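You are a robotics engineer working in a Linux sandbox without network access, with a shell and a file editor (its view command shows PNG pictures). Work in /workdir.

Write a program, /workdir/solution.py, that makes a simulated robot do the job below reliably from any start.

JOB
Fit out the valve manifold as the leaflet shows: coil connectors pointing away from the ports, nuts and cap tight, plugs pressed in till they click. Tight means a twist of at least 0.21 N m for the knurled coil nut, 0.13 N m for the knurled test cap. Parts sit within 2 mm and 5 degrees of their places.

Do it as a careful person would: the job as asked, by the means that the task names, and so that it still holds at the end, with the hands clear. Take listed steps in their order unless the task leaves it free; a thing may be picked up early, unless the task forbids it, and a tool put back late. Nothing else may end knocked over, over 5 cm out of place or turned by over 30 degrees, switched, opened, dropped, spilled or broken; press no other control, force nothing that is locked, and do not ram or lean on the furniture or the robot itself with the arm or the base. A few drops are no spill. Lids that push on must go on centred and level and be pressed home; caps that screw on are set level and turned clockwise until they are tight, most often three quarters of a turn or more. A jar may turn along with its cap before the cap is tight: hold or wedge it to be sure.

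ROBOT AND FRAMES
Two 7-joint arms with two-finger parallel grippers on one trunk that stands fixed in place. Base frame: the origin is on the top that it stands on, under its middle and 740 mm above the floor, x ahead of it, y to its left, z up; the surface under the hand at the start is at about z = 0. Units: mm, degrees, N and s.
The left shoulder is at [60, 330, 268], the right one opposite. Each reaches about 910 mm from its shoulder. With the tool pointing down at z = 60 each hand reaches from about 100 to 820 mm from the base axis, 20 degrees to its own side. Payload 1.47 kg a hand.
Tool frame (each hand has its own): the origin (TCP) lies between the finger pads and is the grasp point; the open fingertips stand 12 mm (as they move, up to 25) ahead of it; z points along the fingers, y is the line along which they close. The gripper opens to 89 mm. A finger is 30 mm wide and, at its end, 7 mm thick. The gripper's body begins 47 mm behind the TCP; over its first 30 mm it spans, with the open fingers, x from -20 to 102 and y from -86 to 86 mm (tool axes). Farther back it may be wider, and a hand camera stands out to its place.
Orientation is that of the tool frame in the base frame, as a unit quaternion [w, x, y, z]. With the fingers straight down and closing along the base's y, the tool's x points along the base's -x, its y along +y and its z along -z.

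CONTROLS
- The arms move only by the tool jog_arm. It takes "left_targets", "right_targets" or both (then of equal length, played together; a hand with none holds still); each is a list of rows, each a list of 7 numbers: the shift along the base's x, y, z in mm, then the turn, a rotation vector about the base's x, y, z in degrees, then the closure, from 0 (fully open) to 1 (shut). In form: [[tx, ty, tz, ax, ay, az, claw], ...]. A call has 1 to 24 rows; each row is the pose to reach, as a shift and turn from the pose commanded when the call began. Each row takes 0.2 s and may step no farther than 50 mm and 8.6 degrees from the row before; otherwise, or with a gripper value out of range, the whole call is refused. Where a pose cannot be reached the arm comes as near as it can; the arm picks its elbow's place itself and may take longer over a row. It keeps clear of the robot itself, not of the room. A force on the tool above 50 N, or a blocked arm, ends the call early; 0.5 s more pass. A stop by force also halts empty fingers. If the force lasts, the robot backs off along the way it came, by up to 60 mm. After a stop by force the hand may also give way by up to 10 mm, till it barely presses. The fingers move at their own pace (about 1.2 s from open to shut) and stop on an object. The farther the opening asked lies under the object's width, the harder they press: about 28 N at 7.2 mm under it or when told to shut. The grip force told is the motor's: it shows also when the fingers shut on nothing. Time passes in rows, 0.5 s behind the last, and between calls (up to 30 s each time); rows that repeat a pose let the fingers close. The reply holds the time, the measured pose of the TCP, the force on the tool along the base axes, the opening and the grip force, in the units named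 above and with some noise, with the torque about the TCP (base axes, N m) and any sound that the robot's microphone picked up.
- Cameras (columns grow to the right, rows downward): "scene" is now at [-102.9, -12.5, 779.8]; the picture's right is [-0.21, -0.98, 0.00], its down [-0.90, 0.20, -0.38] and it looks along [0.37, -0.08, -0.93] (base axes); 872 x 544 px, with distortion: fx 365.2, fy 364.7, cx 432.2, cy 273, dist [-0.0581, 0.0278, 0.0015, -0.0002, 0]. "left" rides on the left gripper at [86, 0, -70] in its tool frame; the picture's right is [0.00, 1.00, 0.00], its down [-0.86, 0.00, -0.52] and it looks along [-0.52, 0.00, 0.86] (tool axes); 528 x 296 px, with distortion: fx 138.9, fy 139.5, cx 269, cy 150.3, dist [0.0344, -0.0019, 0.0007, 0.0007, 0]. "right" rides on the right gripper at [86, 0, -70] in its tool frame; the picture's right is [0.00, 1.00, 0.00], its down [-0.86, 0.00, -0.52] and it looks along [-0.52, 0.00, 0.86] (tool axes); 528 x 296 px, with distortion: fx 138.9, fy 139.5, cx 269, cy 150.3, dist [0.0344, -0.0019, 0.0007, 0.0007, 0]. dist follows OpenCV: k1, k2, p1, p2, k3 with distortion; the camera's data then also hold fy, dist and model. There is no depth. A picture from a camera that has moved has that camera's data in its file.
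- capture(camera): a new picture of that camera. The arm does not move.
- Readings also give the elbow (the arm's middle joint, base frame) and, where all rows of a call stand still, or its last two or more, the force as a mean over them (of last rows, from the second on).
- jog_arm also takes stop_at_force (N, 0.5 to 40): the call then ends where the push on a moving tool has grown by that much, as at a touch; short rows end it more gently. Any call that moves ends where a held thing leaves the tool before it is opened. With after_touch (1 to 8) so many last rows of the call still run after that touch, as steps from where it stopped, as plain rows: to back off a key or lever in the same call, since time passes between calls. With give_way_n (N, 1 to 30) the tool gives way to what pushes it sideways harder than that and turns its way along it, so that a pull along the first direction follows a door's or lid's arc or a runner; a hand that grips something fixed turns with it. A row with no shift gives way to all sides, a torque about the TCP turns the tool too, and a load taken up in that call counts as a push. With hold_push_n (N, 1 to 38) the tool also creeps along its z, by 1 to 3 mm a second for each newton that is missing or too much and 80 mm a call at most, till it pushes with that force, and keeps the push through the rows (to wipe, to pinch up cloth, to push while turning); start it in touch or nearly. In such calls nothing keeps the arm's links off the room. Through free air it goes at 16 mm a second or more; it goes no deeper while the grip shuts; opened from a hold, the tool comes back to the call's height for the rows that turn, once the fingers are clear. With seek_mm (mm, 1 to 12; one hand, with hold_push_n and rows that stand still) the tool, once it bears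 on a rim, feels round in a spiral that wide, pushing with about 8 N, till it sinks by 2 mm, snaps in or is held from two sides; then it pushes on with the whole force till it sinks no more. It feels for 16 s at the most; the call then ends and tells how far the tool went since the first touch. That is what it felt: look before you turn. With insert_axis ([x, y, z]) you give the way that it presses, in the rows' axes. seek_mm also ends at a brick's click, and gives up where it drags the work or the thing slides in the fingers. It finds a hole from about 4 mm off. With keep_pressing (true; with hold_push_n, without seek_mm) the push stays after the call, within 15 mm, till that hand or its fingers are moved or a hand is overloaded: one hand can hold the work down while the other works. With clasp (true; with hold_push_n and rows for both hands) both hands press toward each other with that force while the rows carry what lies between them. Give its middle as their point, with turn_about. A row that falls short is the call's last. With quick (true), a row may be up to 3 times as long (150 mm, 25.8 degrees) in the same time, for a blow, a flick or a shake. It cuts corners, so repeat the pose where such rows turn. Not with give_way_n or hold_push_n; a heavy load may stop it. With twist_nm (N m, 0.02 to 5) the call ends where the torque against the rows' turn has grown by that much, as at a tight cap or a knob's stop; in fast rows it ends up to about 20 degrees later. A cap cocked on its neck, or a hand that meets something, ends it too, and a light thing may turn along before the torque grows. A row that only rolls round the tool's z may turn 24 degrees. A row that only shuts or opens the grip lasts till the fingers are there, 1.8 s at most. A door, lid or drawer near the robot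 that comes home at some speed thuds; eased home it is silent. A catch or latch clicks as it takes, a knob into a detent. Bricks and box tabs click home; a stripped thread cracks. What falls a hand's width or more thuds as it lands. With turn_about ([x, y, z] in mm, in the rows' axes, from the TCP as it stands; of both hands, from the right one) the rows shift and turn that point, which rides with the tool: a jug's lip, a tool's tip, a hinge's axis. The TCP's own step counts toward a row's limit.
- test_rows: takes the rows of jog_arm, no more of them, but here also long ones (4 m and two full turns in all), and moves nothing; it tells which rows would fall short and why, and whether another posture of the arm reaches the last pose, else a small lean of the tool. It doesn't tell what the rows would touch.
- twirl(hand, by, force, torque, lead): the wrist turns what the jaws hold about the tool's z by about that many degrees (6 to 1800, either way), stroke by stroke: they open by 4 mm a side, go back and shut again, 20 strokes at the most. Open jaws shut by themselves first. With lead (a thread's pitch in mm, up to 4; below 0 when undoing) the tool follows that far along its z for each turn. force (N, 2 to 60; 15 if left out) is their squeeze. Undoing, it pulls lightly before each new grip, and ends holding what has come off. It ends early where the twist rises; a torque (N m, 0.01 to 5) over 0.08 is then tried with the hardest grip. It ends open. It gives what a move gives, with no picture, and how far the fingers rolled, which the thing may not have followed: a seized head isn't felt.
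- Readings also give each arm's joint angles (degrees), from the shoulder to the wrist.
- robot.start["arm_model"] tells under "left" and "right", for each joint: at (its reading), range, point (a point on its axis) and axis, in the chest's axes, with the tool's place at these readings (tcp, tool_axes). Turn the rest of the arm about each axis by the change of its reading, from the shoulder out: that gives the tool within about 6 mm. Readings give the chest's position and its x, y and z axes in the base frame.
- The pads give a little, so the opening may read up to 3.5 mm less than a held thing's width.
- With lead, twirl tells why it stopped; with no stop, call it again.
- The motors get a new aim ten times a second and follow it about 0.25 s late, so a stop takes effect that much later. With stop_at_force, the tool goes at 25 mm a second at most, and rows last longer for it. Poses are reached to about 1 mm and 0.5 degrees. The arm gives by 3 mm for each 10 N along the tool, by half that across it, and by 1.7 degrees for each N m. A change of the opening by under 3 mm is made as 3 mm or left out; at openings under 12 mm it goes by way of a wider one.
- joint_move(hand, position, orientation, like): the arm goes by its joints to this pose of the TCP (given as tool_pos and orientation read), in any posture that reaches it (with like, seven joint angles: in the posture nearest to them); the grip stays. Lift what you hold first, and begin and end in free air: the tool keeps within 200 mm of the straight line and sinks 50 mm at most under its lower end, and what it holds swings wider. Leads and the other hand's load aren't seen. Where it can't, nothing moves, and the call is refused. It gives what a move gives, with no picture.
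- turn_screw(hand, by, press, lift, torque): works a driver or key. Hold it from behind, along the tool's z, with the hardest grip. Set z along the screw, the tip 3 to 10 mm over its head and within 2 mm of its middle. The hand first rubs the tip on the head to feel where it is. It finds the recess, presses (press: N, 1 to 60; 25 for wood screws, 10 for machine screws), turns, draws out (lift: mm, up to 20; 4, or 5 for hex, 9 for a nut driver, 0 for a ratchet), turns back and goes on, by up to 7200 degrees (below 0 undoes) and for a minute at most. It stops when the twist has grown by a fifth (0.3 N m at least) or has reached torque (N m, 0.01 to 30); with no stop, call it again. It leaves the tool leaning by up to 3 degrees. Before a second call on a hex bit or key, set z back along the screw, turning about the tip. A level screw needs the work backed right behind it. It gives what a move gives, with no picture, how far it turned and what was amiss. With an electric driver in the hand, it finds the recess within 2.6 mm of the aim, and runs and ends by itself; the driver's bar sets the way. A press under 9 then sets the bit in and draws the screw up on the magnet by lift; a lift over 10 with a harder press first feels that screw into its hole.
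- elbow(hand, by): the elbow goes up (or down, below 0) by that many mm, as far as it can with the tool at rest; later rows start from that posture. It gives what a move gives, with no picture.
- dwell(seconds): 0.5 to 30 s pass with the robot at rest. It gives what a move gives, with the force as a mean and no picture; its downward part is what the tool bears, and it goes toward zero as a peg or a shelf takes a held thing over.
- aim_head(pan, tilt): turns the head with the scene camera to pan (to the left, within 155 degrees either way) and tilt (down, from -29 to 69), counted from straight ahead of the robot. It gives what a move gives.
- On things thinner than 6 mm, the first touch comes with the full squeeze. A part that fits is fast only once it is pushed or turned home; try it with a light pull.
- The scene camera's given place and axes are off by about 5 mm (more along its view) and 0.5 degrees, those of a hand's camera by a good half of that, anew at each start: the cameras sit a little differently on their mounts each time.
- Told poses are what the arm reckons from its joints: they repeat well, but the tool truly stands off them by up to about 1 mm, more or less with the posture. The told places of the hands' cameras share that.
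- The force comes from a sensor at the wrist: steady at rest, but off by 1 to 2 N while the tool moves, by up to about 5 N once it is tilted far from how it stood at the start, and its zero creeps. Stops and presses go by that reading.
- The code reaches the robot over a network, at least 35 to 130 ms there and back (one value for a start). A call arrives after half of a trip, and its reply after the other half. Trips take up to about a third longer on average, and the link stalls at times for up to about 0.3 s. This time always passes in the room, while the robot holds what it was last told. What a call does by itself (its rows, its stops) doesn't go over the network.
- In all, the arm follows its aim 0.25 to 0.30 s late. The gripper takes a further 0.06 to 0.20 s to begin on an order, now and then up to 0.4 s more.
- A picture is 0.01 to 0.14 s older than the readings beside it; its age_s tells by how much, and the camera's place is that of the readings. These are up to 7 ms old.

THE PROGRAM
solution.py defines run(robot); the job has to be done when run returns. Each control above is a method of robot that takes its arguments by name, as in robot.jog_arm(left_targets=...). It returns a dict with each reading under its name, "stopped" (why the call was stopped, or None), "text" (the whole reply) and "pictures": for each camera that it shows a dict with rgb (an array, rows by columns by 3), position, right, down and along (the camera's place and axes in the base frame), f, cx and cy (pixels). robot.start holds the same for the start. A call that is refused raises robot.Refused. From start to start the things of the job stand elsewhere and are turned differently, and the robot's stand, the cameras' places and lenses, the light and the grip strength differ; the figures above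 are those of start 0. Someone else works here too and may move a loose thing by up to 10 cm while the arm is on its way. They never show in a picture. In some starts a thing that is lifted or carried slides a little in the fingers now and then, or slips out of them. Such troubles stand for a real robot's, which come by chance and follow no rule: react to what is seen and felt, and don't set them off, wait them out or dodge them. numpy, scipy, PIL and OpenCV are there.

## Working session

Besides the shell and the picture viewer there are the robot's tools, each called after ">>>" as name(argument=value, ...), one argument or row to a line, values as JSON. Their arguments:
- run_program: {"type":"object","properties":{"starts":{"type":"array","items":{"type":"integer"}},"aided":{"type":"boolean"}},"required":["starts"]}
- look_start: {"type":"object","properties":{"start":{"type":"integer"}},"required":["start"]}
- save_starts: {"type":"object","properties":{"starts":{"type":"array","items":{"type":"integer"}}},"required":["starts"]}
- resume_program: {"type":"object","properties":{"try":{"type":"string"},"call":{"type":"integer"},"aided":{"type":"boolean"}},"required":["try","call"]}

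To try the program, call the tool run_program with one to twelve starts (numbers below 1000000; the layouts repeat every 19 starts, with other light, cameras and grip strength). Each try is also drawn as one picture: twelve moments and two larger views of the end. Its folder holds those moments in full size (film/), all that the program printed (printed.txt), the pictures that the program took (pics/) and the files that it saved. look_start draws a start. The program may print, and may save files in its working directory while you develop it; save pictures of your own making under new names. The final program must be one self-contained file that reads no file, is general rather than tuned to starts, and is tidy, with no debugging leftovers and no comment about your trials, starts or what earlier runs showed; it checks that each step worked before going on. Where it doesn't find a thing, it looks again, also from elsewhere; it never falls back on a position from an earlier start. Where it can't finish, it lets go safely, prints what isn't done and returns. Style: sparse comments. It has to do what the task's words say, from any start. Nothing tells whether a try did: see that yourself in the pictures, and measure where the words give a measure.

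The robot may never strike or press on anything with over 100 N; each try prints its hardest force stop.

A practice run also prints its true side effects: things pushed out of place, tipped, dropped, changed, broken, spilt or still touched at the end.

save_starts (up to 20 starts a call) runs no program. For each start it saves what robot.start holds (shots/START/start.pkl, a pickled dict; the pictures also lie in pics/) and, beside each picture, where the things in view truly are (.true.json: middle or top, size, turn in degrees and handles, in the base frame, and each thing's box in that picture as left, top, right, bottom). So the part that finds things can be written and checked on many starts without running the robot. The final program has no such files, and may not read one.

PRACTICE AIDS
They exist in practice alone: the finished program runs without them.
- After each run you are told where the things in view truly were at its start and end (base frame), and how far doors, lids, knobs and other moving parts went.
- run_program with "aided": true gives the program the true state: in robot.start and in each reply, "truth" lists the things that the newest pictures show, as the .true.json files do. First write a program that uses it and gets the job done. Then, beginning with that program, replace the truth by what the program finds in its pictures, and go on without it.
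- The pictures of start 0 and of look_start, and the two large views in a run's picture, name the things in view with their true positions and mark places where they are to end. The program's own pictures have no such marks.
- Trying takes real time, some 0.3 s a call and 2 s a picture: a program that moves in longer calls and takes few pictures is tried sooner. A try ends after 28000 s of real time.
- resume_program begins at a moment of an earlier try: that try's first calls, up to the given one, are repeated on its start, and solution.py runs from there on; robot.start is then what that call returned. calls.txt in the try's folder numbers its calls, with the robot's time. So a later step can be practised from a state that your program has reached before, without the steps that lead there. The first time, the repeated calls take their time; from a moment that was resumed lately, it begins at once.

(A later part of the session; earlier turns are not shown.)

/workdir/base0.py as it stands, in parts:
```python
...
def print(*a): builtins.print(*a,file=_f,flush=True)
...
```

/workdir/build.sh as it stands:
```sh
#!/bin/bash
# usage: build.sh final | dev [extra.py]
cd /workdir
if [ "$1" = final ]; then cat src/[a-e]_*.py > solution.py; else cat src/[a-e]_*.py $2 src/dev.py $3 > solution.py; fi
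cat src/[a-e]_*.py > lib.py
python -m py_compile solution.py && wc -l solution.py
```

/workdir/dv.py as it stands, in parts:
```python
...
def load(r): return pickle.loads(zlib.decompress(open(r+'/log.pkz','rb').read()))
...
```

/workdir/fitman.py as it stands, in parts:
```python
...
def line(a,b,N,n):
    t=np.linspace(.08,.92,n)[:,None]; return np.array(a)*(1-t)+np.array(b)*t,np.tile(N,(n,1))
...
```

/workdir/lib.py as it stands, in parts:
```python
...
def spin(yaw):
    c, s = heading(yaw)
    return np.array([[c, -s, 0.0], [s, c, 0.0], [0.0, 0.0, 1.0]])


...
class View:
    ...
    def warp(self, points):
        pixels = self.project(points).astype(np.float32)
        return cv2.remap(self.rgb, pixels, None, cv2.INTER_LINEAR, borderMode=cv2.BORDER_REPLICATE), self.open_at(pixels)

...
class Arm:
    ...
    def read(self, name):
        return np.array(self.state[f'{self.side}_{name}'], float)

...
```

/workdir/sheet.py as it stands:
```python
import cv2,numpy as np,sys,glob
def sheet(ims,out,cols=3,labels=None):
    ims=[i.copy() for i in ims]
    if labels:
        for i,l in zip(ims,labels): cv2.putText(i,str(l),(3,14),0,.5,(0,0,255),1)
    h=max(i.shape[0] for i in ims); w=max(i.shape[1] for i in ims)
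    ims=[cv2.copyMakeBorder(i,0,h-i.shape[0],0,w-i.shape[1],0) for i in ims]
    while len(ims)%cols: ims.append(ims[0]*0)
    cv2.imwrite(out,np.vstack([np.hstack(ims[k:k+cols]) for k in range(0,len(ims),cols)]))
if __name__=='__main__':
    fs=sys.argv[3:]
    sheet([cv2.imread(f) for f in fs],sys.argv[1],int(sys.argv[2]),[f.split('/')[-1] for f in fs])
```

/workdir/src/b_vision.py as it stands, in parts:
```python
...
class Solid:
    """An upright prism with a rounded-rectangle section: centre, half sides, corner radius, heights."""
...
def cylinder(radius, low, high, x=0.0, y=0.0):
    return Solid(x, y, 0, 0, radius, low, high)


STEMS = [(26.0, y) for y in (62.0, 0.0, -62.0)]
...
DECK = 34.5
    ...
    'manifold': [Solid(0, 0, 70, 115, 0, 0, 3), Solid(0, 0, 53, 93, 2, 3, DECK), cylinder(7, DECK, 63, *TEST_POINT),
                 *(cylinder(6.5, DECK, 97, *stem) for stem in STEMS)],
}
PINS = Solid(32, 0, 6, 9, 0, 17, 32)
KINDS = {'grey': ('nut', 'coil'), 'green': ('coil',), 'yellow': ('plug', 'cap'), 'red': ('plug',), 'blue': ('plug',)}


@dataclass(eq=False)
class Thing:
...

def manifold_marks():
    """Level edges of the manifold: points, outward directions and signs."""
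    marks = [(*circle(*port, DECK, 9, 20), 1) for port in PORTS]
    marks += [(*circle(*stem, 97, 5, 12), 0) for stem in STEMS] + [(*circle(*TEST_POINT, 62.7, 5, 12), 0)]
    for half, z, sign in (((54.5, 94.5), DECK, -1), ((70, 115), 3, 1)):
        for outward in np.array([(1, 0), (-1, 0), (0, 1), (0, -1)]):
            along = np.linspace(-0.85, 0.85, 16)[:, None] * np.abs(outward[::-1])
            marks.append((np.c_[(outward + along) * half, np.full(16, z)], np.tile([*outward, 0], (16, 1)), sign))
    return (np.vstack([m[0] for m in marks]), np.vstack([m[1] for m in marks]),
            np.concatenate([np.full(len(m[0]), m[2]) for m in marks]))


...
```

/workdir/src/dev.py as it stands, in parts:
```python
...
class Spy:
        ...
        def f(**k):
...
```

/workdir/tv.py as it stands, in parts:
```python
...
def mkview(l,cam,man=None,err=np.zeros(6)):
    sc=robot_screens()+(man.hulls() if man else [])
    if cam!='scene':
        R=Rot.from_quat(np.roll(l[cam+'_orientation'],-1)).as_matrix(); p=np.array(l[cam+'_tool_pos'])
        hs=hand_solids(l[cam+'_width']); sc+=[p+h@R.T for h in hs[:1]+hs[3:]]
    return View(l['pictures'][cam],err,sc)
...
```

View /workdir/start0/pics/000_scene.png

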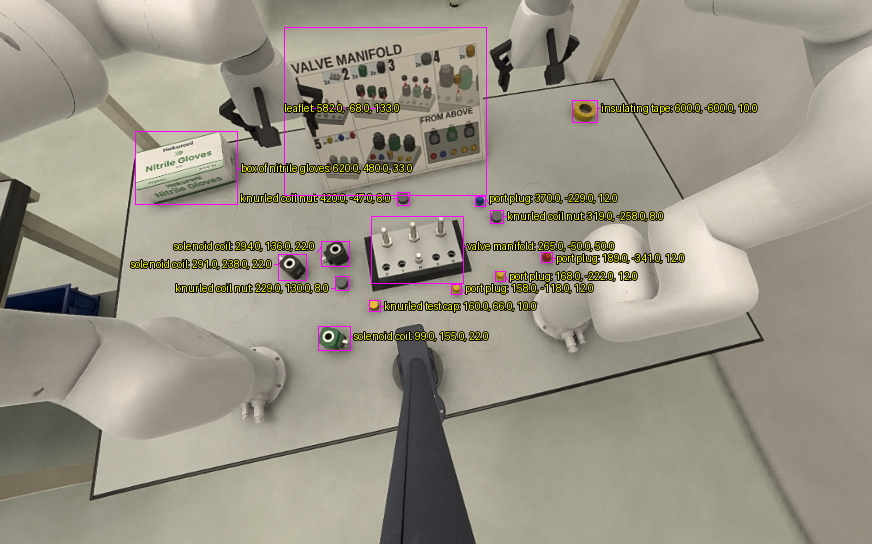

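```bash
cd /workdir; python - <<'E'
import json
for s in range(19):
    T=json.load(open(f'shots/{s}/pics/000_scene.true.json'))['things']
    for t in T:
        if t['name']=='leaflet': print(s,{k:v for k,v in t.items() if k not in('name','box')})
T=json.load(open(f'shots/0/pics/000_scene.true.json'))['things']
for t in T[:4]: print(t)
E
cat dv.py; ls runs runs/016_start6 runs/016_start6/pics | head -70
```

```text
0 {'centre': [582.0, -68.0, 133.0], 'size': [420.0, 193.0, 265.0], 'yaw': -87.0, 'tilt': 0, 'foot_top_z': [0.0, 265.0]}
1 {'centre': [596.0, -68.0, 133.0], 'size': [420.0, 193.0, 265.0], 'yaw': -93.0, 'tilt': 0, 'foot_top_z': [0.0, 265.0]}
2 {'centre': [588.0, -49.0, 133.0], 'size': [420.0, 193.0, 265.0], 'yaw': -89.0, 'tilt': 0, 'foot_top_z': [0.0, 265.0]}
3 {'centre': [577.0, -9.0, 133.0], 'size': [420.0, 193.0, 265.0], 'yaw': -88.0, 'tilt': 0, 'foot_top_z': [0.0, 265.0]}
4 {'centre': [564.0, 194.0, 133.0], 'size': [420.0, 193.0, 265.0], 'yaw': -85.0, 'tilt': 0, 'foot_top_z': [0.0, 265.0]}
5 {'centre': [593.0, -30.0, 133.0], 'size': [420.0, 193.0, 265.0], 'yaw': -92.0, 'tilt': 0, 'foot_top_z': [0.0, 265.0]}
6 {'centre': [544.0, 323.0, 133.0], 'size': [420.0, 193.0, 265.0], 'yaw': -87.0, 'tilt': 0, 'foot_top_z': [0.0, 265.0]}
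7 {'centre': [577.0, -182.0, 133.0], 'size': [420.0, 193.0, 265.0], 'yaw': -93.0, 'tilt': 0, 'foot_top_z': [0.0, 265.0]}
8 {'centre': [583.0, -133.0, 133.0], 'size': [420.0, 193.0, 265.0], 'yaw': -91.0, 'tilt': 0, 'foot_top_z': [0.0, 265.0]}
9 {'centre': [599.0, 158.0, 133.0], 'size': [420.0, 193.0, 265.0], 'yaw': -89.0, 'tilt': 0, 'foot_top_z': [0.0, 265.0]}
10 {'centre': [587.0, -58.0, 133.0], 'size': [420.0, 193.0, 265.0], 'yaw': -94.0, 'tilt': 0, 'foot_top_z': [0.0, 265.0]}
11 {'centre': [589.0, 106.0, 133.0], 'size': [420.0, 193.0, 265.0], 'yaw': -88.0, 'tilt': 0, 'foot_top_z': [0.0, 265.0]}
12 {'centre': [584.0, 50.0, 133.0], 'size': [420.0, 193.0, 265.0], 'yaw': -90.0, 'tilt': 0, 'foot_top_z': [0.0, 265.0]}
13 {'centre': [581.0, 226.0, 133.0], 'size': [420.0, 193.0, 265.0], 'yaw': -92.0, 'tilt': 0, 'foot_top_z': [0.0, 265.0]}
14 {'centre': [588.0, 91.0, 133.0], 'size': [420.0, 193.0, 265.0], 'yaw': -87.0, 'tilt': 0, 'foot_top_z': [0.0, 265.0]}
15 {'centre': [600.0, 151.0, 133.0], 'size': [420.0, 193.0, 265.0], 'yaw': -88.0, 'tilt': 0, 'foot_top_z': [0.0, 265.0]}
16 {'centre': [553.0, 45.0, 133.0], 'size': [420.0, 193.0, 265.0], 'yaw': -89.0, 'tilt': 0, 'foot_top_z': [0.0, 265.0]}
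17 {'centre': [567.0, -58.0, 133.0], 'size': [420.0, 193.0, 265.0], 'yaw': -90.0, 'tilt': 0, 'foot_top_z': [0.0, 265.0]}
18 {'centre': [578.0, 129.0, 133.0], 'size': [420.0, 193.0, 265.0], 'yaw': -96.0, 'tilt': 0, 'foot_top_z': [0.0, 265.0]}
{'name': 'solenoid coil', 'centre': [294.0, 136.0, 22.0], 'size': [38.0, 57.0, 44.0], 'yaw': 17.0, 'tilt': 0, 'foot_top_z': [0.0, 44.0], 'box': [321, 241, 349, 266]}
{'name': 'solenoid coil', 'centre': [99.0, 155.0, 22.0], 'size': [38.0, 57.0, 44.0], 'yaw': 155.0, 'tilt': 0, 'foot_top_z': [0.0, 44.0], 'box': [318, 326, 350, 350]}
{'name': 'solenoid coil', 'centre': [291.0, 238.0, 22.0], 'size': [38.0, 57.0, 44.0], 'yaw': -46.0, 'tilt': 0, 'foot_top_z': [0.0, 44.0], 'box': [278, 254, 306, 280]}
{'name': 'knurled coil nut', 'centre': [229.0, 130.0, 8.0], 'size': [28.0, 28.0, 16.0], 'yaw': -145.0, 'tilt': 0, 'foot_top_z': [0.0, 16.0], 'box': [335, 276, 348, 290]}
import pickle,zlib,glob,numpy as np,cv2
from sheet import sheet
np.set_printoptions(suppress=True,precision=2,linewidth=200)
def load(r): return pickle.loads(zlib.decompress(open(r+'/log.pkz','rb').read()))
def pic(l): return list(l['pictures'].items())[0]
def bgr(l): return np.ascontiguousarray(pic(l)[1]['rgb'][:,:,::-1])
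runs:
002_start6
003_start0
004_start0
005_start0
006_start0
007_start0
008_start0
009_start0
010_start0
011_start0
012_start0
013_start6
014_start6
015_start6
016_start11
016_start14
016_start6
016_start7
017_start5

runs/016_start6:
calls.txt
film
film.png
log.pkz
out.txt
pics
printed.txt
solution.py

runs/016_start6/pics:
000_left.json
000_left.png
000_right.json
000_right.png
000_scene.json
000_scene.png
007_scene.json
007_scene.png
009_left.json
009_left.png
012_left.json
012_left.png
014_left.json
014_left.png
018_left.json
018_left.png
021_left.json
021_left.png
023_left.json
023_left.png
026_left.json
026_left.png
028_left.json
028_left.png
031_left.json
031_left.png
033_left.json
033_left.png
039_right.json
039_right.png
041_right.json
041_right.png
044_right.json
044_right.png
046_right.json
046_right.png
049_right.json
049_right.png
```

```bash
cd /workdir; python - <<'E'
import cv2,numpy as np
ims=[cv2.imread(f'runs/016_start{s}/pics/007_scene.png')[:330,136:736] for s in (6,7,11,14)]
cv2.imwrite('v/a.png',np.vstack([np.hstack(ims[:2]),np.hstack(ims[2:])]))
E
```

```text
[ WARN:0@0.025] global loadsave.cpp:275 findDecoder imread_('runs/016_start7/pics/007_scene.png'): can't open/read file: check file path/integrity
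Traceback (most recent call last):
  File "<stdin>", line 2, in <module>
TypeError: 'NoneType' object is not subscriptable
```

View /workdir/v/a.png

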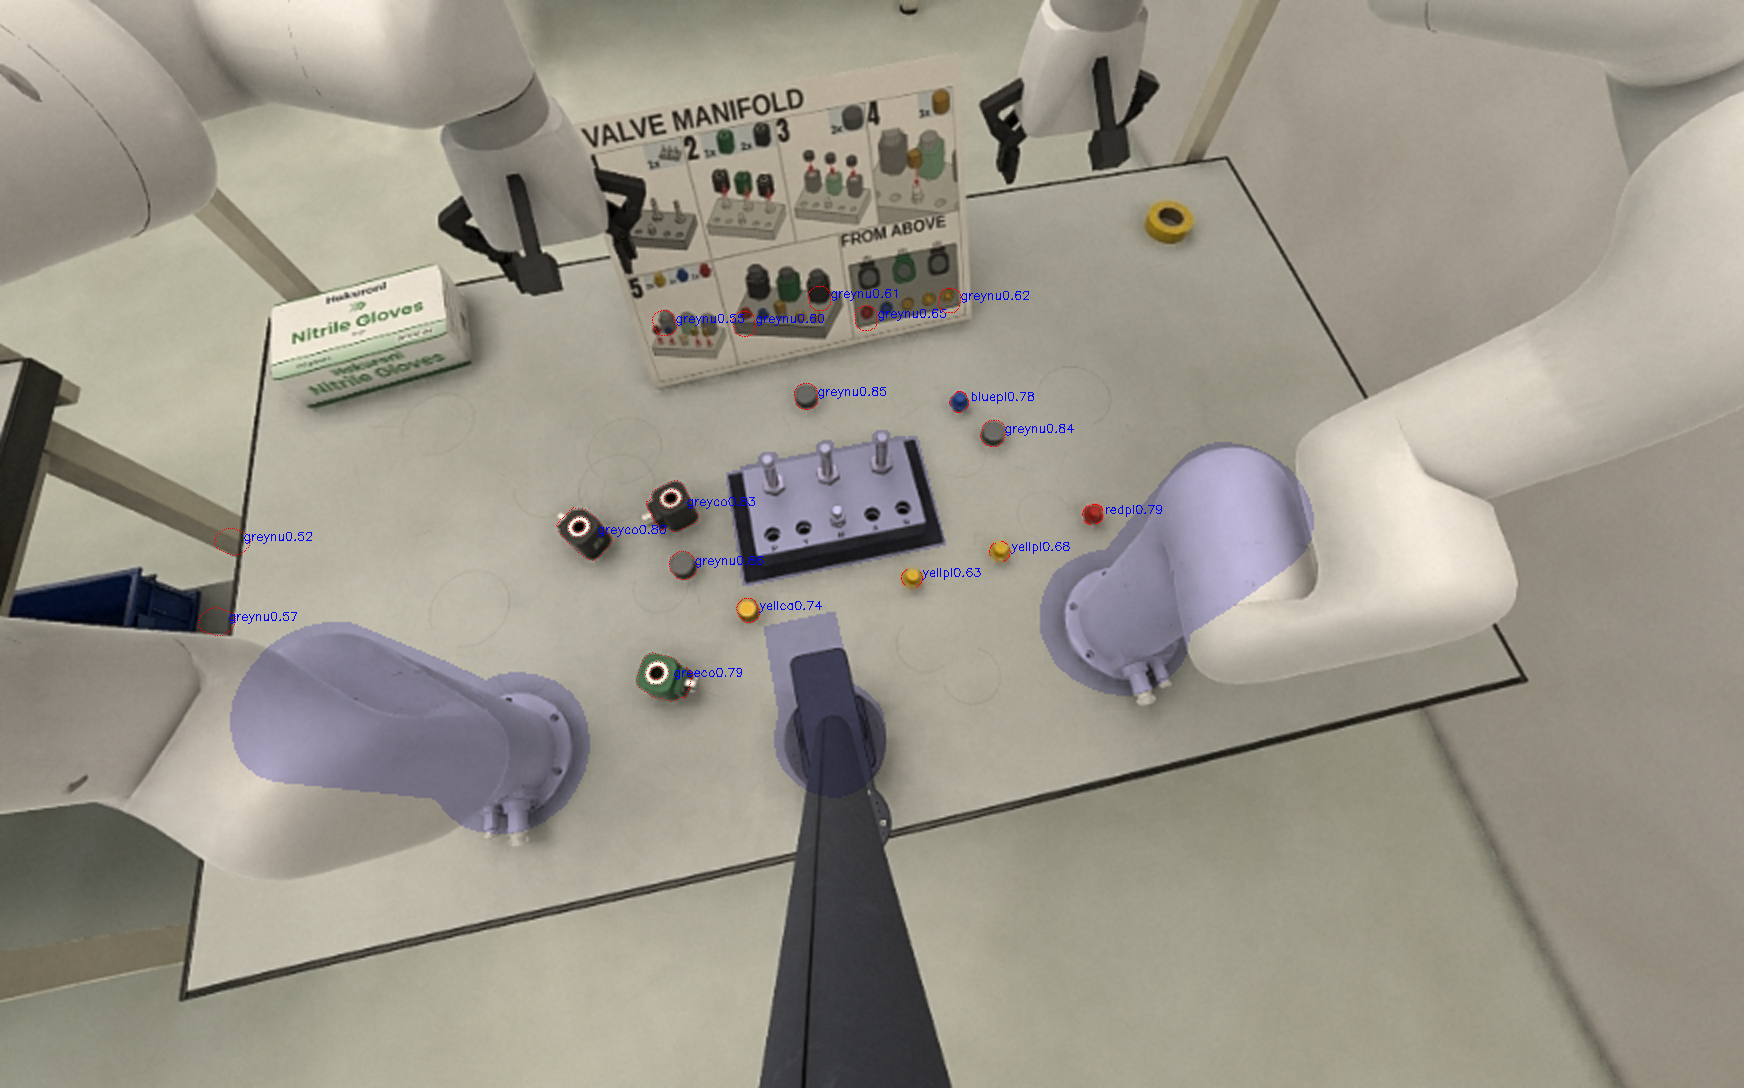

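```bash
cd /workdir; cat > t8.py <<'E'
from tv import *
ims=[]
for s in (6,7,11,14):
    L=load(f'runs/016_start{s}'); l=L[0]; v=mkview(l,'scene')
    t=[t for t in l['truth'] if t['name']=='leaflet'][0]
    ax=spin(t['yaw']+90); foot=np.r_[t['centre'][:2],0]-96*ax[:,0]
    u,w=np.meshgrid(np.arange(250,-250,-1.),np.arange(330,-30,-1.))
    P=foot+np.stack([w*np.sin(np.radians(27)),u,w*np.cos(np.radians(27))],-1)@ax.T
    rgb,_=v.warp(P); im=np.clip(rgb*170,0,255).astype(np.uint8)[:,:,::-1].copy()
    for a in range(-250,251,50): cv2.putText(im,str(a),(250-a-10,355),0,.35,(0,0,255)); cv2.line(im,(250-a,335),(250-a,345),(0,0,255))
    for a in range(0,301,50): cv2.putText(im,str(a),(0,330-a),0,.35,(0,0,255)); cv2.line(im,(25,330-a),(35,330-a),(0,0,255))
    ims.append(im)
cv2.imwrite('v/a.png',np.vstack([np.hstack(ims[:2]),np.hstack(ims[2:])]))
E
python t8.py
```

```text
Traceback (most recent call last):
  File "/workdir/t8.py", line 5, in <module>
    t=[t for t in l['truth'] if t['name']=='leaflet'][0]
      ~~~~~~~~~~~~~~~~~~~~~~~~~~~~~~~~~~~~~~~~~~~~~~~^^^
IndexError: list index out of range
```

View /workdir/v/a.png

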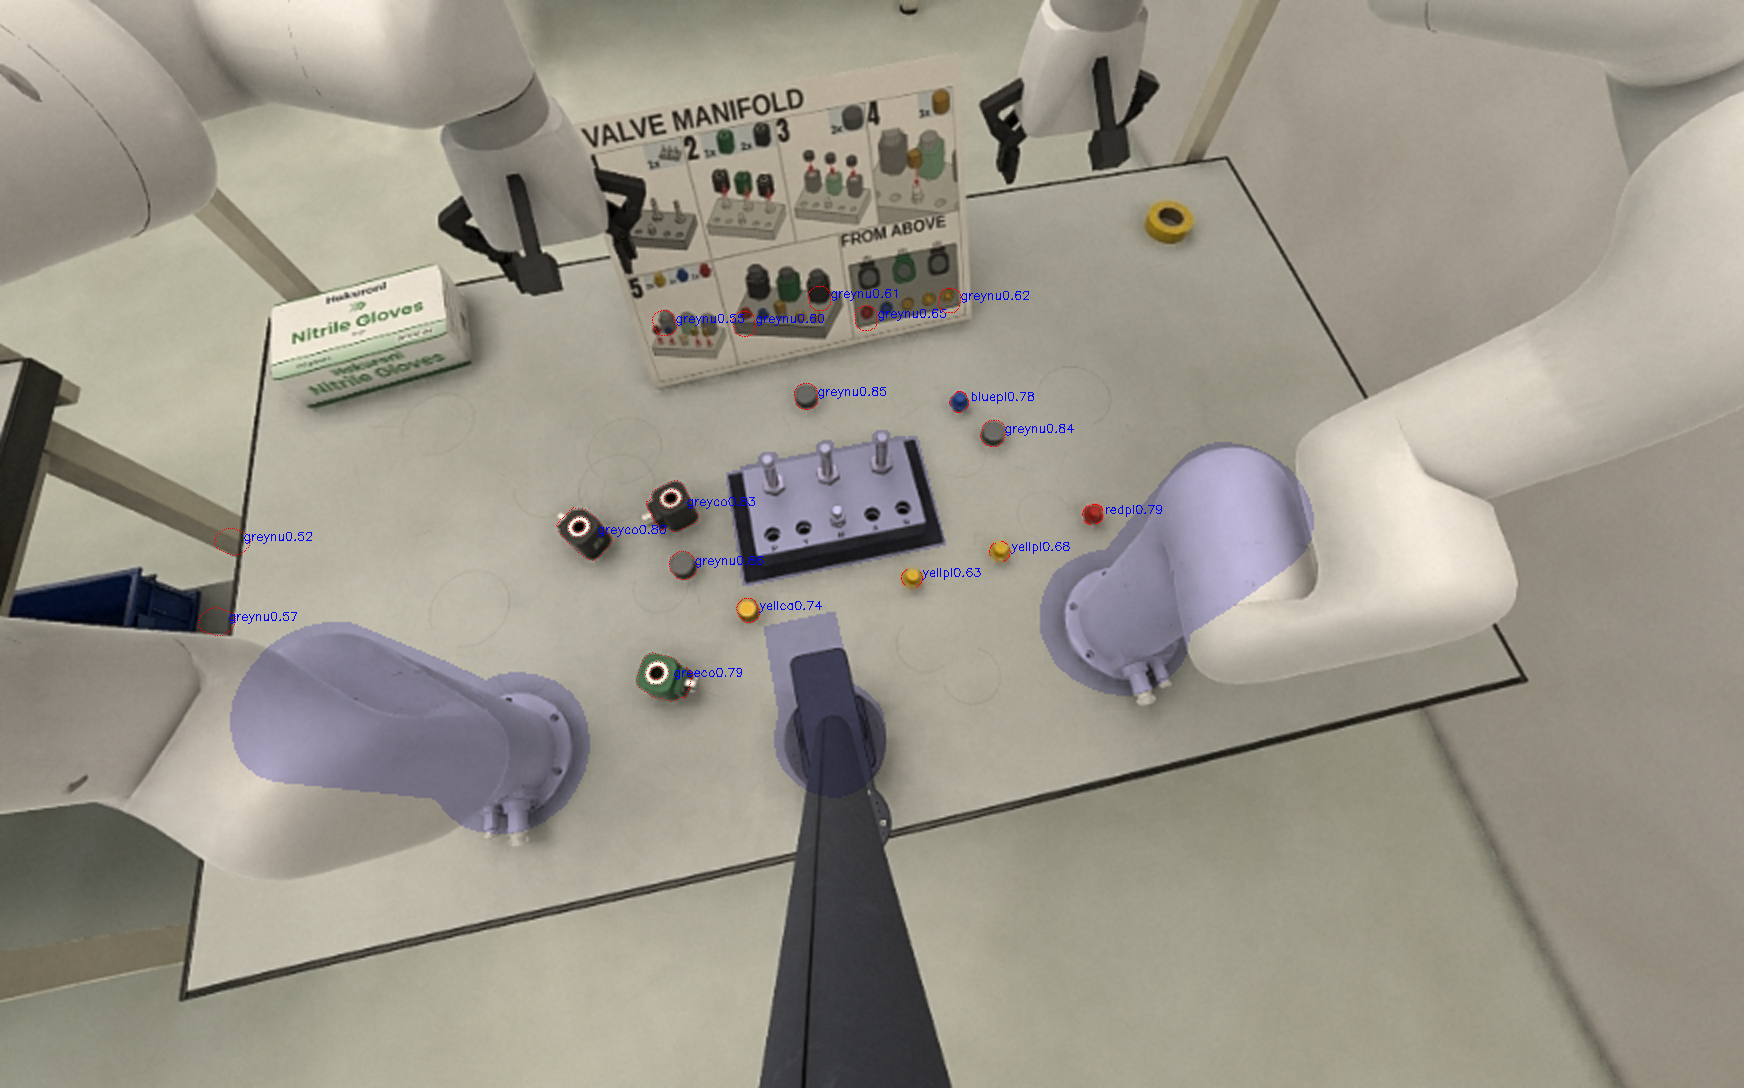

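```bash
cd /workdir; rm v/a.png; python - <<'E'
from tv import *
for s in (6,7,11,14):
    L=load(f'runs/016_start{s}'); print(s,list(L[0]['pictures']),sorted({t['name'] for t in L[0]['truth']}))
E
sed -i "s/t=\[t for t in l\['truth'\] if t\['name'\]=='leaflet'\]\[0\]/t=[t for t in json.load(open(f'shots\/{s}\/pics\/000_scene.true.json'))['things'] if t['name']=='leaflet'][0]/" t8.py; python t8.py; ls v/a.png
```

```text
6 ['scene'] ['box of nitrile gloves', 'knurled coil nut', 'knurled test cap', 'leaflet', 'port plug', 'solenoid coil', 'valve manifold']
7 ['scene'] ['insulating tape', 'knurled coil nut', 'knurled test cap', 'port plug', 'solenoid coil']
11 ['scene'] ['box of nitrile gloves', 'insulating tape', 'knurled coil nut', 'knurled test cap', 'port plug', 'solenoid coil']
14 ['scene'] ['box of nitrile gloves', 'insulating tape', 'knurled coil nut', 'knurled test cap', 'port plug', 'solenoid coil']
v/a.png
```

View /workdir/v/a.png

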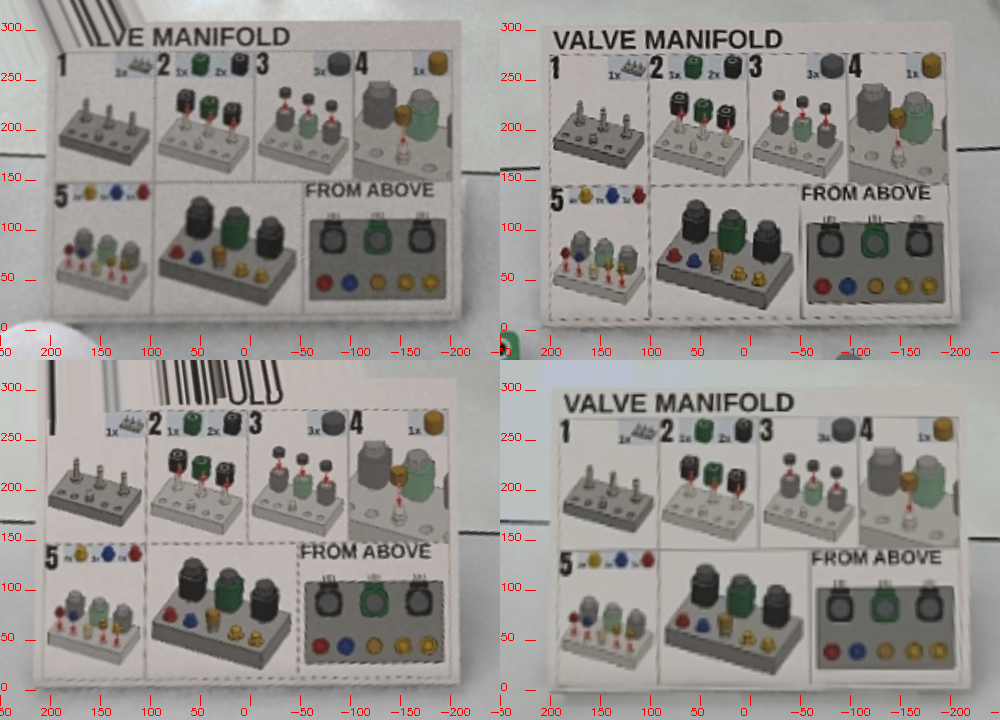

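```bash
cd /workdir; ls runs/012_start0 runs/011_start0; tail -n 75 runs/012_start0/solution.py; cut -c1-200 runs/012_start0/printed.txt | head -30; cut -c1-170 runs/012_start0/out.txt | head -70
```

```text
runs/011_start0:
calls.txt
film
film.png
out.txt
pics
printed.txt
solution.py

runs/012_start0:
calls.txt
film
film.png
log.pkl
out.txt
pics
printed.txt
solution.py
def Rz(a): return Rot.from_euler('z',a,degrees=True).as_matrix()
class B:
    def __init__(s,robot):
        s.dt=0; s.r=robot; s.last=robot.start; s.claw={h:0. if robot.start[h+'_width']>85 else 1. for h in('left','right')}; s.log=[]
    def pose(s,h):
        q=s.last[h+'_orientation']
        return np.array(s.last[h+'_tool_pos']),Rot.from_quat([q[1],q[2],q[3],q[0]]).as_matrix()
    def call(s,name,**k):
        t=time.time()
        s.last=getattr(s.r,name)(**k); s.dt=time.time()-t
        return s.last
    def go(s,h,p,yaw=None,claw=None,step=45,R=None,**k):
        p0,R0=s.pose(h)
        if R is None: R=R0 if yaw is None else Rz(yaw)@DOWN
        rv=Rot.from_matrix(R@R0.T).as_rotvec(degrees=True); d=np.array(p)-p0
        if claw is not None: s.claw[h]=claw
        n=int(max(1,np.ceil(np.linalg.norm(d)/step),np.ceil(np.linalg.norm(rv)/8.3)))
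        rows=[[*map(float,d*i/n),*map(float,rv*i/n),s.claw[h]] for i in range(1,n+1)]
        if not k and n<24: rows.append(rows[-1])
        r=s.call('jog_arm',**{h+'_targets':rows[:24]},**k)
        if n>24 and not r['stopped']: return s.go(h,p,R=R,step=step,**k)
        s.show(h); return r
    def show(s,h,tag=''):
        r=s.last; p,R=s.pose(h)
        print(tag,h,'t',r['clock'],p,'yaw %.1f'%np.degrees(np.arctan2(-R[1,0],-R[0,0])),'F',r[h+'_ft_force'],'M',r[h+'_moment'],'w',r[h+'_width'],r[h+'_gripper_force'],'q7',r[h+'_joint angles'][6],(r['stopped'] or '')[:110],'dt%.1f'%s.dt,extra(r))
    def cap(s,c):
        r=s.r.capture(camera=c); s.log.append({**s.last,**r}); return r
    def dump(s): pickle.dump(s.log,open('log.pkl','wb'))

def extra(r):
    return {k:v for k,v in r.items() if not(k.startswith(('left_','right_','chest','head')) or 'joints allow' in k or k.startswith('stopped') or k in('stopped','text','clock','arm_model','truth','pictures'))}, [l for l in r['text'].split('\n') if ':' not in l and l]
def grip(b,h,w):
    c=1. if w<=0 else float(np.clip(1-(w-1)/87.8,0,1)); b.claw[h]=c
    b.call('jog_arm',**{h+'_targets':[[0,0,0,0,0,0,c]]}); b.show(h,'grip%g'%w)
def rel(b,h,d,**k): return b.go(h,b.pose(h)[0]+d,**k)
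def run(robot):
    b=B(robot); h='left'; M=np.array([263.9,-49.8,0])
    C=lambda w: 1-(w-1)/87.8
    def rows(a,claw,step=24,a0=0,d=(0,0,0)):
        n=int(np.ceil(abs(a)/step))
        return [[*d,0,0,a0+a*i/n,claw] for i in range(1,n+1)]
    def jog(r,tag,**k):
        b.claw[h]=r[-1][-1]; b.call('jog_arm',left_targets=r,**k); b.show(h,tag)
    def tr(n): print([t for t in b.last['truth'] if abs(t['centre'][0]-265)<60 and abs(t['centre'][1]+50)<90 and n in t['name']])
    jog([[0,0,0,0,0,0,1]]*3,'still'); print([k for k in b.last if k.startswith('left')])
    r=b.call('twirl',hand=h,by=90,lead=1.25,torque=.3); b.show(h,'twirl')
    grip(b,h,40); rel(b,h,[0,0,50]); b.cap(h); tr('nut')
    jog([[-30,30,0,0,0,0,.5],[-60,60,0,0,0,0,.5]],'mv')
    for i in range(3): b.call('dwell',seconds=.5); b.show(h)
    for i in range(3): jog([[.3,0,0,0,0,0,.5]],'x+.3')
    for i in range(3): jog([[-.3,0,0,0,0,0,.5]],'x-.3')
    for i in range(2): jog([[0,0,-20,0,0,0,.5]],'z-20')
    for i in range(2): b.call('dwell',seconds=.5); b.show(h)
    x,y=159,66.2
    b.go(h,[x,y,140],60,claw=.5); b.go(h,[x,y,28],60); grip(b,h,0); b.cap(h); b.go(h,[x,y,135],60)
    b.go(h,M+[-31,0,135],60); b.go(h,M+[-31,0,97],60); b.cap(h); b.go(h,M+[-31,0,75],60,stop_at_force=5); b.cap(h)
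    jog([[0,0,-.7,0,0,0,1]]+rows(-90,1,d=(0,0,-.7)),'first')
    back=280; done=90
    for i in range(12):
        F=np.array(b.last['left_ft_force'])
        d=[float(F[0]*.1),float(F[1]*.1),-1.25*back/360]
        jog([[0,0,0,0,0,0,C(29)],[*d,0,0,0,C(29)]]+rows(back,C(29),24,d=d)+[[*d,0,0,back,C(29)],[*d,0,0,back,1]],'back')
        b.cap(h); tr('cap')
        jog(rows(-back,1),'fwd',twist_nm=.07); done+=back
        if b.last['stopped']: break
    r=b.call('twirl',hand=h,by=90,lead=1.25,torque=.19); b.show(h,'twirl')
    grip(b,h,32); rel(b,h,[0,0,70]); b.cap(h); tr('cap')
    x,y=157,-117.8
    b.go(h,[x,y,150],60,claw=.5); b.go(h,[x,y,37],60); grip(b,h,0); b.cap(h); b.go(h,[x,y,140],60)
    b.go(h,M+[-31,-39,140],0); b.go(h,M+[-31,-39,80],0); b.cap(h); b.go(h,M+[-31,-39,60],0,stop_at_force=4)
    for i in range(16):
        jog([[0,0,-1,0,0,0,1]]*2,'push')
        if b.last['left_ft_force'][2]>34: break
    b.cap(h); tr('plug'); grip(b,h,21); rel(b,h,[0,0,70]); b.cap(h); tr('plug')
    b.dump()
still left t 123.8 [291.5 -50.3 114.5] yaw 139.8 F [0.8, -0.7, -0.4] M [-0.06, -0.01, -0.04] w 27.7 28.2 q7 21.0  dt2.5 ({}, [])
['left_tool_pos', 'left_orientation', 'left_ft_force', 'left_mean force', 'left_moment', 'left_width', 'left_gripper_force', 'left_joint angles', 'left_elbow', "left join
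twirl left t 136.1 [291.4 -50.5 114.4] yaw 122.6 F [0.1, -0.2, -0.4] M [0.01, 0.02, -0.01] w 41.6 0.0 q7 4.1 the twist at the wrist rose to the torque asked for dt20.5 ({
grip40 left t 137.6 [291.5 -50.5 114.3] yaw 122.6 F [0.3, -0.3, -0.5] M [0.04, 0.05, 0.0] w 38.9 0.1 q7 4.1  dt2.4 ({}, [])
 left t 138.9 [291.7 -50.7 164.9] yaw 122.6 F [0.3, 0.3, -0.3] M [-0.06, 0.04, 0.0] w 38.9 0.0 q7 1.1  dt1.5 ({}, [])
[{'name': 'knurled coil nut', 'centre': [291.0, -50.0, 95.0], 'size': [28.0, 28.0, 16.0], 'yaw': -160.0, 'tilt': 0, 'foot_top_z': [87.0, 103.0]}]
mv left t 140.2 [231.4   9.6 164.8] yaw 122.6 F [0.8, 0.4, -0.5] M [-0.07, 0.12, -0.01] w 44.9 0.1 q7 -4.1  dt1.5 ({}, [])
 left t 141.3 [231.3   9.7 164.4] yaw 122.6 F [0.7, 0.4, -0.6] M [-0.06, 0.11, 0.0] w 44.9 0.1 q7 -4.1  dt1.0 ({}, [])
 left t 142.4 [231.3   9.7 164.5] yaw 122.6 F [0.6, 0.2, -0.7] M [-0.05, 0.09, 0.0] w 44.9 0.2 q7 -4.1  dt1.1 ({}, [])
 left t 143.5 [231.3   9.7 164.4] yaw 122.6 F [0.5, 0.0, -0.7] M [-0.02, 0.07, 0.0] w 44.9 0.0 q7 -4.1  dt1.1 ({}, [])
x+.3 left t 144.4 [231.3   9.7 164.4] yaw 122.6 F [0.6, 0.4, -0.8] M [-0.08, 0.08, -0.01] w 44.9 0.1 q7 -4.1  dt1.5 ({}, [])
x+.3 left t 145.3 [231.3   9.7 164.4] yaw 122.6 F [0.6, 0.2, -0.8] M [-0.05, 0.08, 0.0] w 44.9 0.1 q7 -4.1  dt0.9 ({}, [])
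x+.3 left t 146.2 [232.4   9.5 164.4] yaw 122.6 F [0.3, 0.2, -0.5] M [-0.05, 0.04, 0.0] w 44.9 0.1 q7 -4.1  dt1.1 ({}, [])
x-.3 left t 147.0 [232.3   9.5 164.4] yaw 122.6 F [0.3, 0.1, -0.7] M [-0.02, 0.05, 0.0] w 44.9 0.1 q7 -4.1  dt0.8 ({}, [])
x-.3 left t 147.9 [231.4   9.8 164.4] yaw 122.6 F [0.2, 0.0, -0.6] M [-0.02, 0.03, -0.01] w 44.9 0.1 q7 -4.1  dt0.9 ({}, [])
x-.3 left t 148.8 [231.5   9.8 164.4] yaw 122.6 F [0.4, 0.5, -0.5] M [-0.08, 0.05, -0.01] w 44.9 0.0 q7 -4.1  dt0.9 ({}, [])
z-20 left t 149.7 [231.6   9.2 144.5] yaw 122.6 F [0.7, 0.3, -0.3] M [-0.05, 0.1, -0.01] w 44.9 0.2 q7 -3.4  dt1.0 ({}, [])
z-20 left t 150.6 [231.1   9.4 124.2] yaw 122.6 F [0.1, 0.4, 0.0] M [-0.07, 0.01, 0.0] w 44.9 0.1 q7 -2.5  dt1.0 ({}, [])
 left t 151.7 [231.    9.2 124.5] yaw 122.6 F [0.4, 0.5, -0.1] M [-0.09, 0.07, 0.0] w 44.9 0.0 q7 -2.5  dt1.1 ({}, [])
 left t 152.8 [231.    9.2 124.5] yaw 122.6 F [0.5, 0.4, -0.2] M [-0.08, 0.08, 0.0] w 44.9 0.1 q7 -2.5  dt1.7 ({}, [])
 left t 155.3 [159.1  66.6 139.5] yaw 59.9 F [0.3, 0.5, -0.7] M [-0.08, 0.04, 0.0] w 44.9 0.0 q7 -60.4  dt2.6 ({}, [])
 left t 156.9 [159.   66.4  28.2] yaw 59.9 F [0.5, -0.1, -0.2] M [0.01, 0.07, 0.0] w 44.9 0.1 q7 -58.3  dt2.2 ({}, [])
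grip0 left t 158.4 [159.   66.4  28.3] yaw 60.3 F [0.4, -0.2, 0.1] M [-0.02, 0.06, 0.0] w 22.1 28.1 q7 -58.0  dt1.7 ({}, [])
 left t 159.9 [159.1  66.1 135.2] yaw 59.8 F [0.1, -0.1, -0.8] M [0.0, 0.01, 0.0] w 22.1 27.8 q7 -60.9  dt2.2 ({}, [])
 left t 161.8 [232.8 -50.3 134.4] yaw 60.3 F [0.1, 0.7, -1.0] M [-0.11, 0.01, 0.0] w 22.1 28.4 q7 -55.1  dt4.1 ({}, [])
 left t 162.9 [232.9 -49.4  97.6] yaw 59.7 F [0.5, -0.1, -0.9] M [0.0, 0.08, 0.01] w 22.1 27.6 q7 -53.3  dt2.2 ({}, [])
 left t 164.7 [233.1 -50.3  85.6] yaw 59.9 F [0.7, 0.2, -0.2] M [-0.07, 0.11, 0.03] w 22.1 28.2 q7 -52.6 stopped in row 1 (left hand): the force on the tool changed by as
first left t 166.5 [233.2 -50.3  85.1] yaw -30.4 F [-0.2, -3.3, -1.7] M [0.05, 0.03, 0.02] w 22.1 28.1 q7 -142.8  dt3.8 ({}, [])
back left t 171.7 [233.3 -50.2  84. ] yaw -110.0 F [0.0, 0.4, -0.4] M [-0.06, 0.04, 0.0] w 21.4 28.2 q7 136.7  dt7.0 ({}, [])
[{'name': 'knurled test cap', 'centre': [233.0, -50.0, 66.0], 'size': [22.0, 22.0, 19.0], 'yaw': -79.0, 'tilt': 0, 'foot_top_z': [57.0, 76.0]}]
fwd left t 176.1 [233.1 -50.3  82.5] yaw -30.1 F [2.1, -3.1, -5.8] M [0.02, 0.05, -0.02] w 21.4 28.1 q7 -141.7  dt10.9 ({}, [])
back left t 182.3 [233.4 -50.   84.6] yaw -110.2 F [-0.3, 1.7, 4.6] M [0.04, 0.05, 0.02] w 22.1 28.0 q7 136.9  dt9.6 ({}, [])
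[{'name': 'knurled test cap', 'centre': [233.0, -50.0, 65.0], 'size': [22.0, 22.0, 19.0], 'yaw': 1.0, 'tilt': 0, 'foot_top_z': [55.0, 74.0]}]
fwd left t 185.5 [232.8 -50.1  82.8] yaw -30.3 F [1.6, -0.5, 0.4] M [-0.02, 0.04, 0.02] w 22.1 28.4 q7 -141.4  dt6.3 ({}, [])
back left t 190.7 [233.4 -50.4  81.5] yaw -110.0 F [0.0, 0.4, -0.3] M [0.05, 0.1, 0.01] w 21.4 27.7 q7 137.4  dt6.0 ({}, [])
[{'name': 'knurled test cap', 'centre': [233.0, -50.0, 63.0], 'size': [22.0, 22.0, 19.0], 'yaw': 81.0, 'tilt': 0, 'foot_top_z': [54.0, 73.0]}]
fwd left t 194.2 [233.2 -50.1  80. ] yaw -30.0 F [1.0, -1.5, -0.3] M [-0.04, 0.01, 0.01] w 21.4 27.8 q7 -140.4  dt8.9 ({}, [])
back left t 199.2 [233.  -50.2  80.7] yaw -110.2 F [0.0, 0.1, -0.2] M [0.05, 0.09, 0.02] w 22.1 27.5 q7 137.2  dt6.0 ({}, [])
[{'name': 'knurled test cap', 'centre': [233.0, -50.0, 61.0], 'size': [22.0, 22.0, 19.0], 'yaw': 161.0, 'tilt': 0, 'foot_top_z': [52.0, 71.0]}]
fwd left t 201.5 [233.2 -50.4  80.2] yaw 111.3 F [-0.1, 0.4, -0.3] M [0.01, 0.03, -0.07] w 21.4 27.3 q7 0.2 stopped in row 8 (left hand): the torque grew by the amount as
twirl left t 213.4 [233.2 -50.5  80. ] yaw 98.4 F [0.4, 0.0, -0.5] M [-0.03, 0.06, 0.0] w 32.7 0.1 q7 -12.5 the twist at the wrist rose to the torque asked for dt20.6 ({'
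grip32 left t 214.3 [233.2 -50.5  80. ] yaw 98.4 F [0.5, -0.1, -0.7] M [0.0, 0.06, 0.0] w 32.7 0.2 q7 -12.5  dt1.9 ({}, [])
 left t 215.6 [232.9 -49.9 150.3] yaw 98.4 F [0.3, 0.2, -0.7] M [-0.05, 0.04, -0.01] w 32.7 0.1 q7 -18.5  dt1.5 ({}, [])
[{'name': 'knurled test cap', 'centre': [233.0, -50.0, 61.0], 'size': [22.0, 22.0, 19.0], 'yaw': 21.0, 'tilt': 0, 'foot_top_z': [51.0, 70.0]}]
 left t 217.6 [ 157.  -118.5  149.6] yaw 60.1 F [0.5, 0.0, -0.7] M [-0.01, 0.07, -0.01] w 44.9 0.0 q7 -39.1  dt2.4 ({}, [])
 left t 220.1 [ 157.3 -118.3   38.4] yaw 60.1 F [0.0, -0.3, -0.5] M [0.01, 0.0, -0.01] w 44.9 0.1 q7 -28.4  dt2.8 ({}, [])
grip0 left t 221.5 [ 157.4 -118.3   38.4] yaw 60.3 F [0.4, -0.2, -0.4] M [0.01, 0.06, 0.0] w 14.9 27.7 q7 -28.4  dt1.8 ({}, [])
 left t 223.1 [ 157.1 -117.5  139.4] yaw 59.7 F [0.3, -0.4, -0.6] M [0.05, 0.03, 0.0] w 14.9 28.0 q7 -39.2  dt2.9 ({}, [])
 left t 225.6 [232.8 -89.  139.6] yaw 0.1 F [0.6, 0.0, -0.8] M [-0.02, 0.08, -0.01] w 14.9 28.0 q7 -109.3  dt4.4 ({}, [])
 left t 226.8 [232.9 -88.4  80.6] yaw 0.1 F [0.5, -0.2, -0.5] M [0.02, 0.06, -0.01] w 14.9 28.1 q7 -103.5  dt2.6 ({}, [])
 left t 228.3 [232.6 -89.2  71.8] yaw -0.5 F [0.2, -0.1, -0.4] M [-0.01, 0.05, 0.0] w 14.9 27.8 q7 -102.8 stopped in row 1 (left hand): the force on the tool changed by a
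push left t 229.4 [232.7 -89.   70.9] yaw -0.5 F [-0.8, -1.6, -0.3] M [-0.07, 0.07, -0.01] w 14.9 27.9 q7 -102.9  dt1.6 ({}, [])
push left t 230.5 [232.7 -89.2  69.9] yaw -0.5 F [0.1, -1.2, -0.1] M [-0.02, 0.13, 0.0] w 14.9 28.0 q7 -102.7  dt2.2 ({}, [])
push left t 231.5 [232.9 -89.3  68.8] yaw -0.5 F [-1.6, -0.4, -0.4] M [-0.04, 0.17, -0.01] w 14.9 27.8 q7 -102.7  dt1.9 ({}, [])
push left t 232.6 [232.8 -89.2  68.5] yaw -0.5 F [-1.6, -1.4, 0.5] M [-0.03, 0.17, -0.01] w 14.9 27.6 q7 -102.6  dt1.9 ({}, [])
push left t 233.7 [232.7 -89.2  67.2] yaw -0.3 F [-0.7, -0.4, -0.2] M [-0.06, 0.13, -0.01] w 14.9 27.9 q7 -102.4  dt2.2 ({}, [])
push left t 234.7 [232.7 -89.1  66.4] yaw -0.3 F [-1.0, -2.0, -0.1] M [-0.1, 0.12, -0.01] w 14.9 27.5 q7 -102.4  dt2.5 ({}, [])
push left t 235.8 [232.7 -89.2  65.6] yaw -0.3 F [-0.5, -0.8, -0.1] M [-0.06, 0.05, 0.0] w 14.9 27.9 q7 -102.2  dt2.2 ({}, [])
push left t 236.9 [232.8 -89.4  65.5] yaw -0.3 F [-0.1, 0.1, 1.9] M [-0.03, 0.1, -0.01] w 14.9 27.8 q7 -102.1  dt2.2 ({}, [])
push left t 238.0 [232.9 -89.4  65.4] yaw -0.3 F [-1.0, -0.1, 3.7] M [-0.08, 0.1, -0.01] w 14.9 27.5 q7 -102.2  dt1.8 ({}, [])
push left t 239.0 [232.9 -89.5  65.4] yaw -0.3 F [-1.5, 0.4, 6.2] M [0.01, 0.1, -0.01] w 14.9 27.5 q7 -102.1  dt2.8 ({}, [])
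push left t 240.1 [232.9 -89.7  65.3] yaw -0.3 F [-1.8, 1.3, 8.1] M [0.04, 0.12, 0.0] w 14.9 28.0 q7 -102.1  dt1.7 ({}, [])
push left t 241.2 [232.4 -89.5  64.2] yaw -0.3 F [-2.5, 2.6, 9.3] M [0.0, 0.16, -0.01] w 14.9 28.2 q7 -102.0  dt1.6 ({'heard': 'snap'}, [])
push left t 242.2 [232.5 -89.6  64.2] yaw -0.5 F [-3.7, 4.2, 11.9] M [0.0, 0.18, -0.01] w 14.9 27.4 q7 -102.1  dt1.6 ({}, [])
push left t 243.3 [232.4 -89.6  64.2] yaw -0.5 F [-4.4, 5.3, 14.4] M [0.06, 0.15, -0.03] w 14.9 28.4 q7 -102.0  dt2.6 ({}, [])
push left t 244.4 [232.4 -89.6  64.1] yaw -0.6 F [-4.8, 6.3, 17.0] M [0.12, 0.17, -0.01] w 14.9 28.1 q7 -102.0  dt2.2 ({}, [])
push left t 245.5 [232.4 -89.6  64.1] yaw -0.6 F [-5.3, 7.9, 19.4] M [0.1, 0.15, 0.02] w 14.9 27.2 q7 -101.9  dt2.7 ({}, [])
[{'name': 'port plug', 'centre': [233.0, -89.0, 38.0], 'size': [23.0, 23.0, 23.0], 'yaw': 101.0, 'tilt': 0, 'foot_top_z': [26.0, 49.0]}]
grip21 left t 247.3 [232.4 -89.5  64. ] yaw -0.5 F [0.6, -0.1, -0.7] M [-0.01, 0.09, -0.01] w 20.8 0.1 q7 -101.9  dt3.0 ({}, [])
 left t 248.6 [232.7 -88.8 125.9] yaw -0.5 F [0.8, -0.3, -0.4] M [0.05, 0.12, 0.0] w 20.8 0.1 q7 -108.5  dt1.7 ({}, [])
```

```bash
cd /workdir; python - <<'E'
import re
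p='src/b_vision.py'; s=open(p).read()
s=s.replace("""                 *(cylinder(6.5, DECK, 97, *stem) for stem in STEMS)],
}""","""                 *(cylinder(6.5, DECK, 97, *stem) for stem in STEMS)],
    'leaflet': [Solid(50, y, 50, 70, 0, z, z + 102) for y in (-140, 0, 140) for z in (0, 102, 204)],
    'column': [cylinder(78, 0, 12), *(cylinder(52, z, z + 100) for z in (0, 100, 200))],
    'shoulder': [cylinder(100, 200, 400)],
    'mast': [cylinder(52, 0, 50), *(Solid(5, 0, 30, 22, 0, z, z + 110) for z in (0, 110, 220))],
}""")
s=s.replace("""def manifold_marks():""","""def find_leaflet(view):
    \"\"\"Pose of the leaning leaflet from the large dark pictures printed on it, with a score.\"\"\"
    sheet = np.stack(np.meshgrid(np.arange(-900, 901, 6.0), np.arange(6, 300, 6.0)), -1) @ np.eye(3)[1:]
    across, up = np.moveaxis(sheet[:, 115:186, 1:], -1, 0)
    paper = np.ones(across.shape, np.float32)
    for right, left, low, high in LEAFLET_INK:
        paper[(across > right) & (across < left) & (up > low) & (up < high)] = 0
    best = Thing('leaflet', np.zeros(3), score=-1.0)
    for yaw in range(-15, 16, 3):
        axes = Rotation.from_euler('ZY', [yaw, 27], degrees=True).as_matrix()
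        for x in range(360, 680, 6):
            rgb, seen = view.warp([x, 0, 0] + sheet @ axes.T)
            match = cv2.matchTemplate(np.where(seen, np.minimum(rgb.min(2), 0.8), 0.7), paper, cv2.TM_CCOEFF_NORMED)[0]
            if match.max() > best.score:
                best = Thing('leaflet', [x, 0, 0] + axes[:, 1] * (6 * match.argmax() - 690), axes, score=match.max())
    return best


def manifold_marks():""")
s=s.replace("""PINS = Solid""","""LEAFLET_INK = [(-195, -58, 25, 107), (-40, 90, 35, 85), (-30, 65, 85, 118), (102, 192, 168, 200), (-35, 195, 280, 298),
               (-190, -110, 190, 240)]
PINS = Solid""")
open(p,'w').write(s)
E
./build.sh final >/dev/null; cat > t8.py <<'E'
from tv import *
def one(tag,l,s):
    v=mkview(l,'scene'); t0=time.time(); f=find_leaflet(v)
    t=[t for t in json.load(open(f'shots/{s}/pics/000_scene.true.json'))['things'] if t['name']=='leaflet'][0]
    ax=spin(t['yaw']+90); foot=np.r_[t['centre'][:2],0]-96*ax[:,0]
    print(tag,s,'%.2f'%f.score,(f.origin-foot)[:2],'%.0f'%(f.yaw-t['yaw']-90),'%.1fs'%(time.time()-t0))
for s in (6,7,11,14): one('parked',load(f'runs/016_start{s}')[0],s)
for s in range(19): one('start',pickle.load(open(f'shots/{s}/start.pkl','rb')),s)
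E
python t8.py
```

```text
parked 6 0.57 [ 9.23 -0.41] 0 0.9s
parked 7 0.54 [1.76 3.21] 0 0.9s
parked 11 0.51 [ 5.6  -0.79] 1 0.9s
parked 14 0.55 [-4.21 -8.08] 0 0.9s
start 0 0.47 [-2.36  1.12] 0 0.9s
start 1 0.49 [0.73 3.06] 0 0.9s
start 2 0.37 [-6.01  2.68] -1 0.9s
start 3 0.41 [-1.06 12.35] -2 0.9s
start 4 0.43 [1.59 6.1 ] -2 0.9s
start 5 0.36 [-0.31  2.68] -1 0.9s
start 6 0.51 [ 9.23 -0.41] 0 0.9s
start 7 0.48 [1.76 3.21] 0 0.8s
start 8 0.50 [-13.01  -6.68] 1 0.9s
start 9 0.53 [0.99 5.68] -1 0.9s
start 10 0.35 [13.75  3.57] -2 0.9s
start 11 0.35 [ 3.09 47.14] 1 0.9s
start 12 0.47 [ 4. -2.] 0 0.9s
start 13 0.53 [-5.06 -7.35] 2 0.8s
start 14 0.49 [-4.21 -8.08] 0 0.8s
start 15 0.46 [11.94  2.35] -2 0.8s
start 16 0.49 [8.47 4.61] 2 0.9s
start 17 0.50 [-3.  4.] 0 0.8s
start 18 0.42 [-0.73 -7.76] 0 0.8s
```

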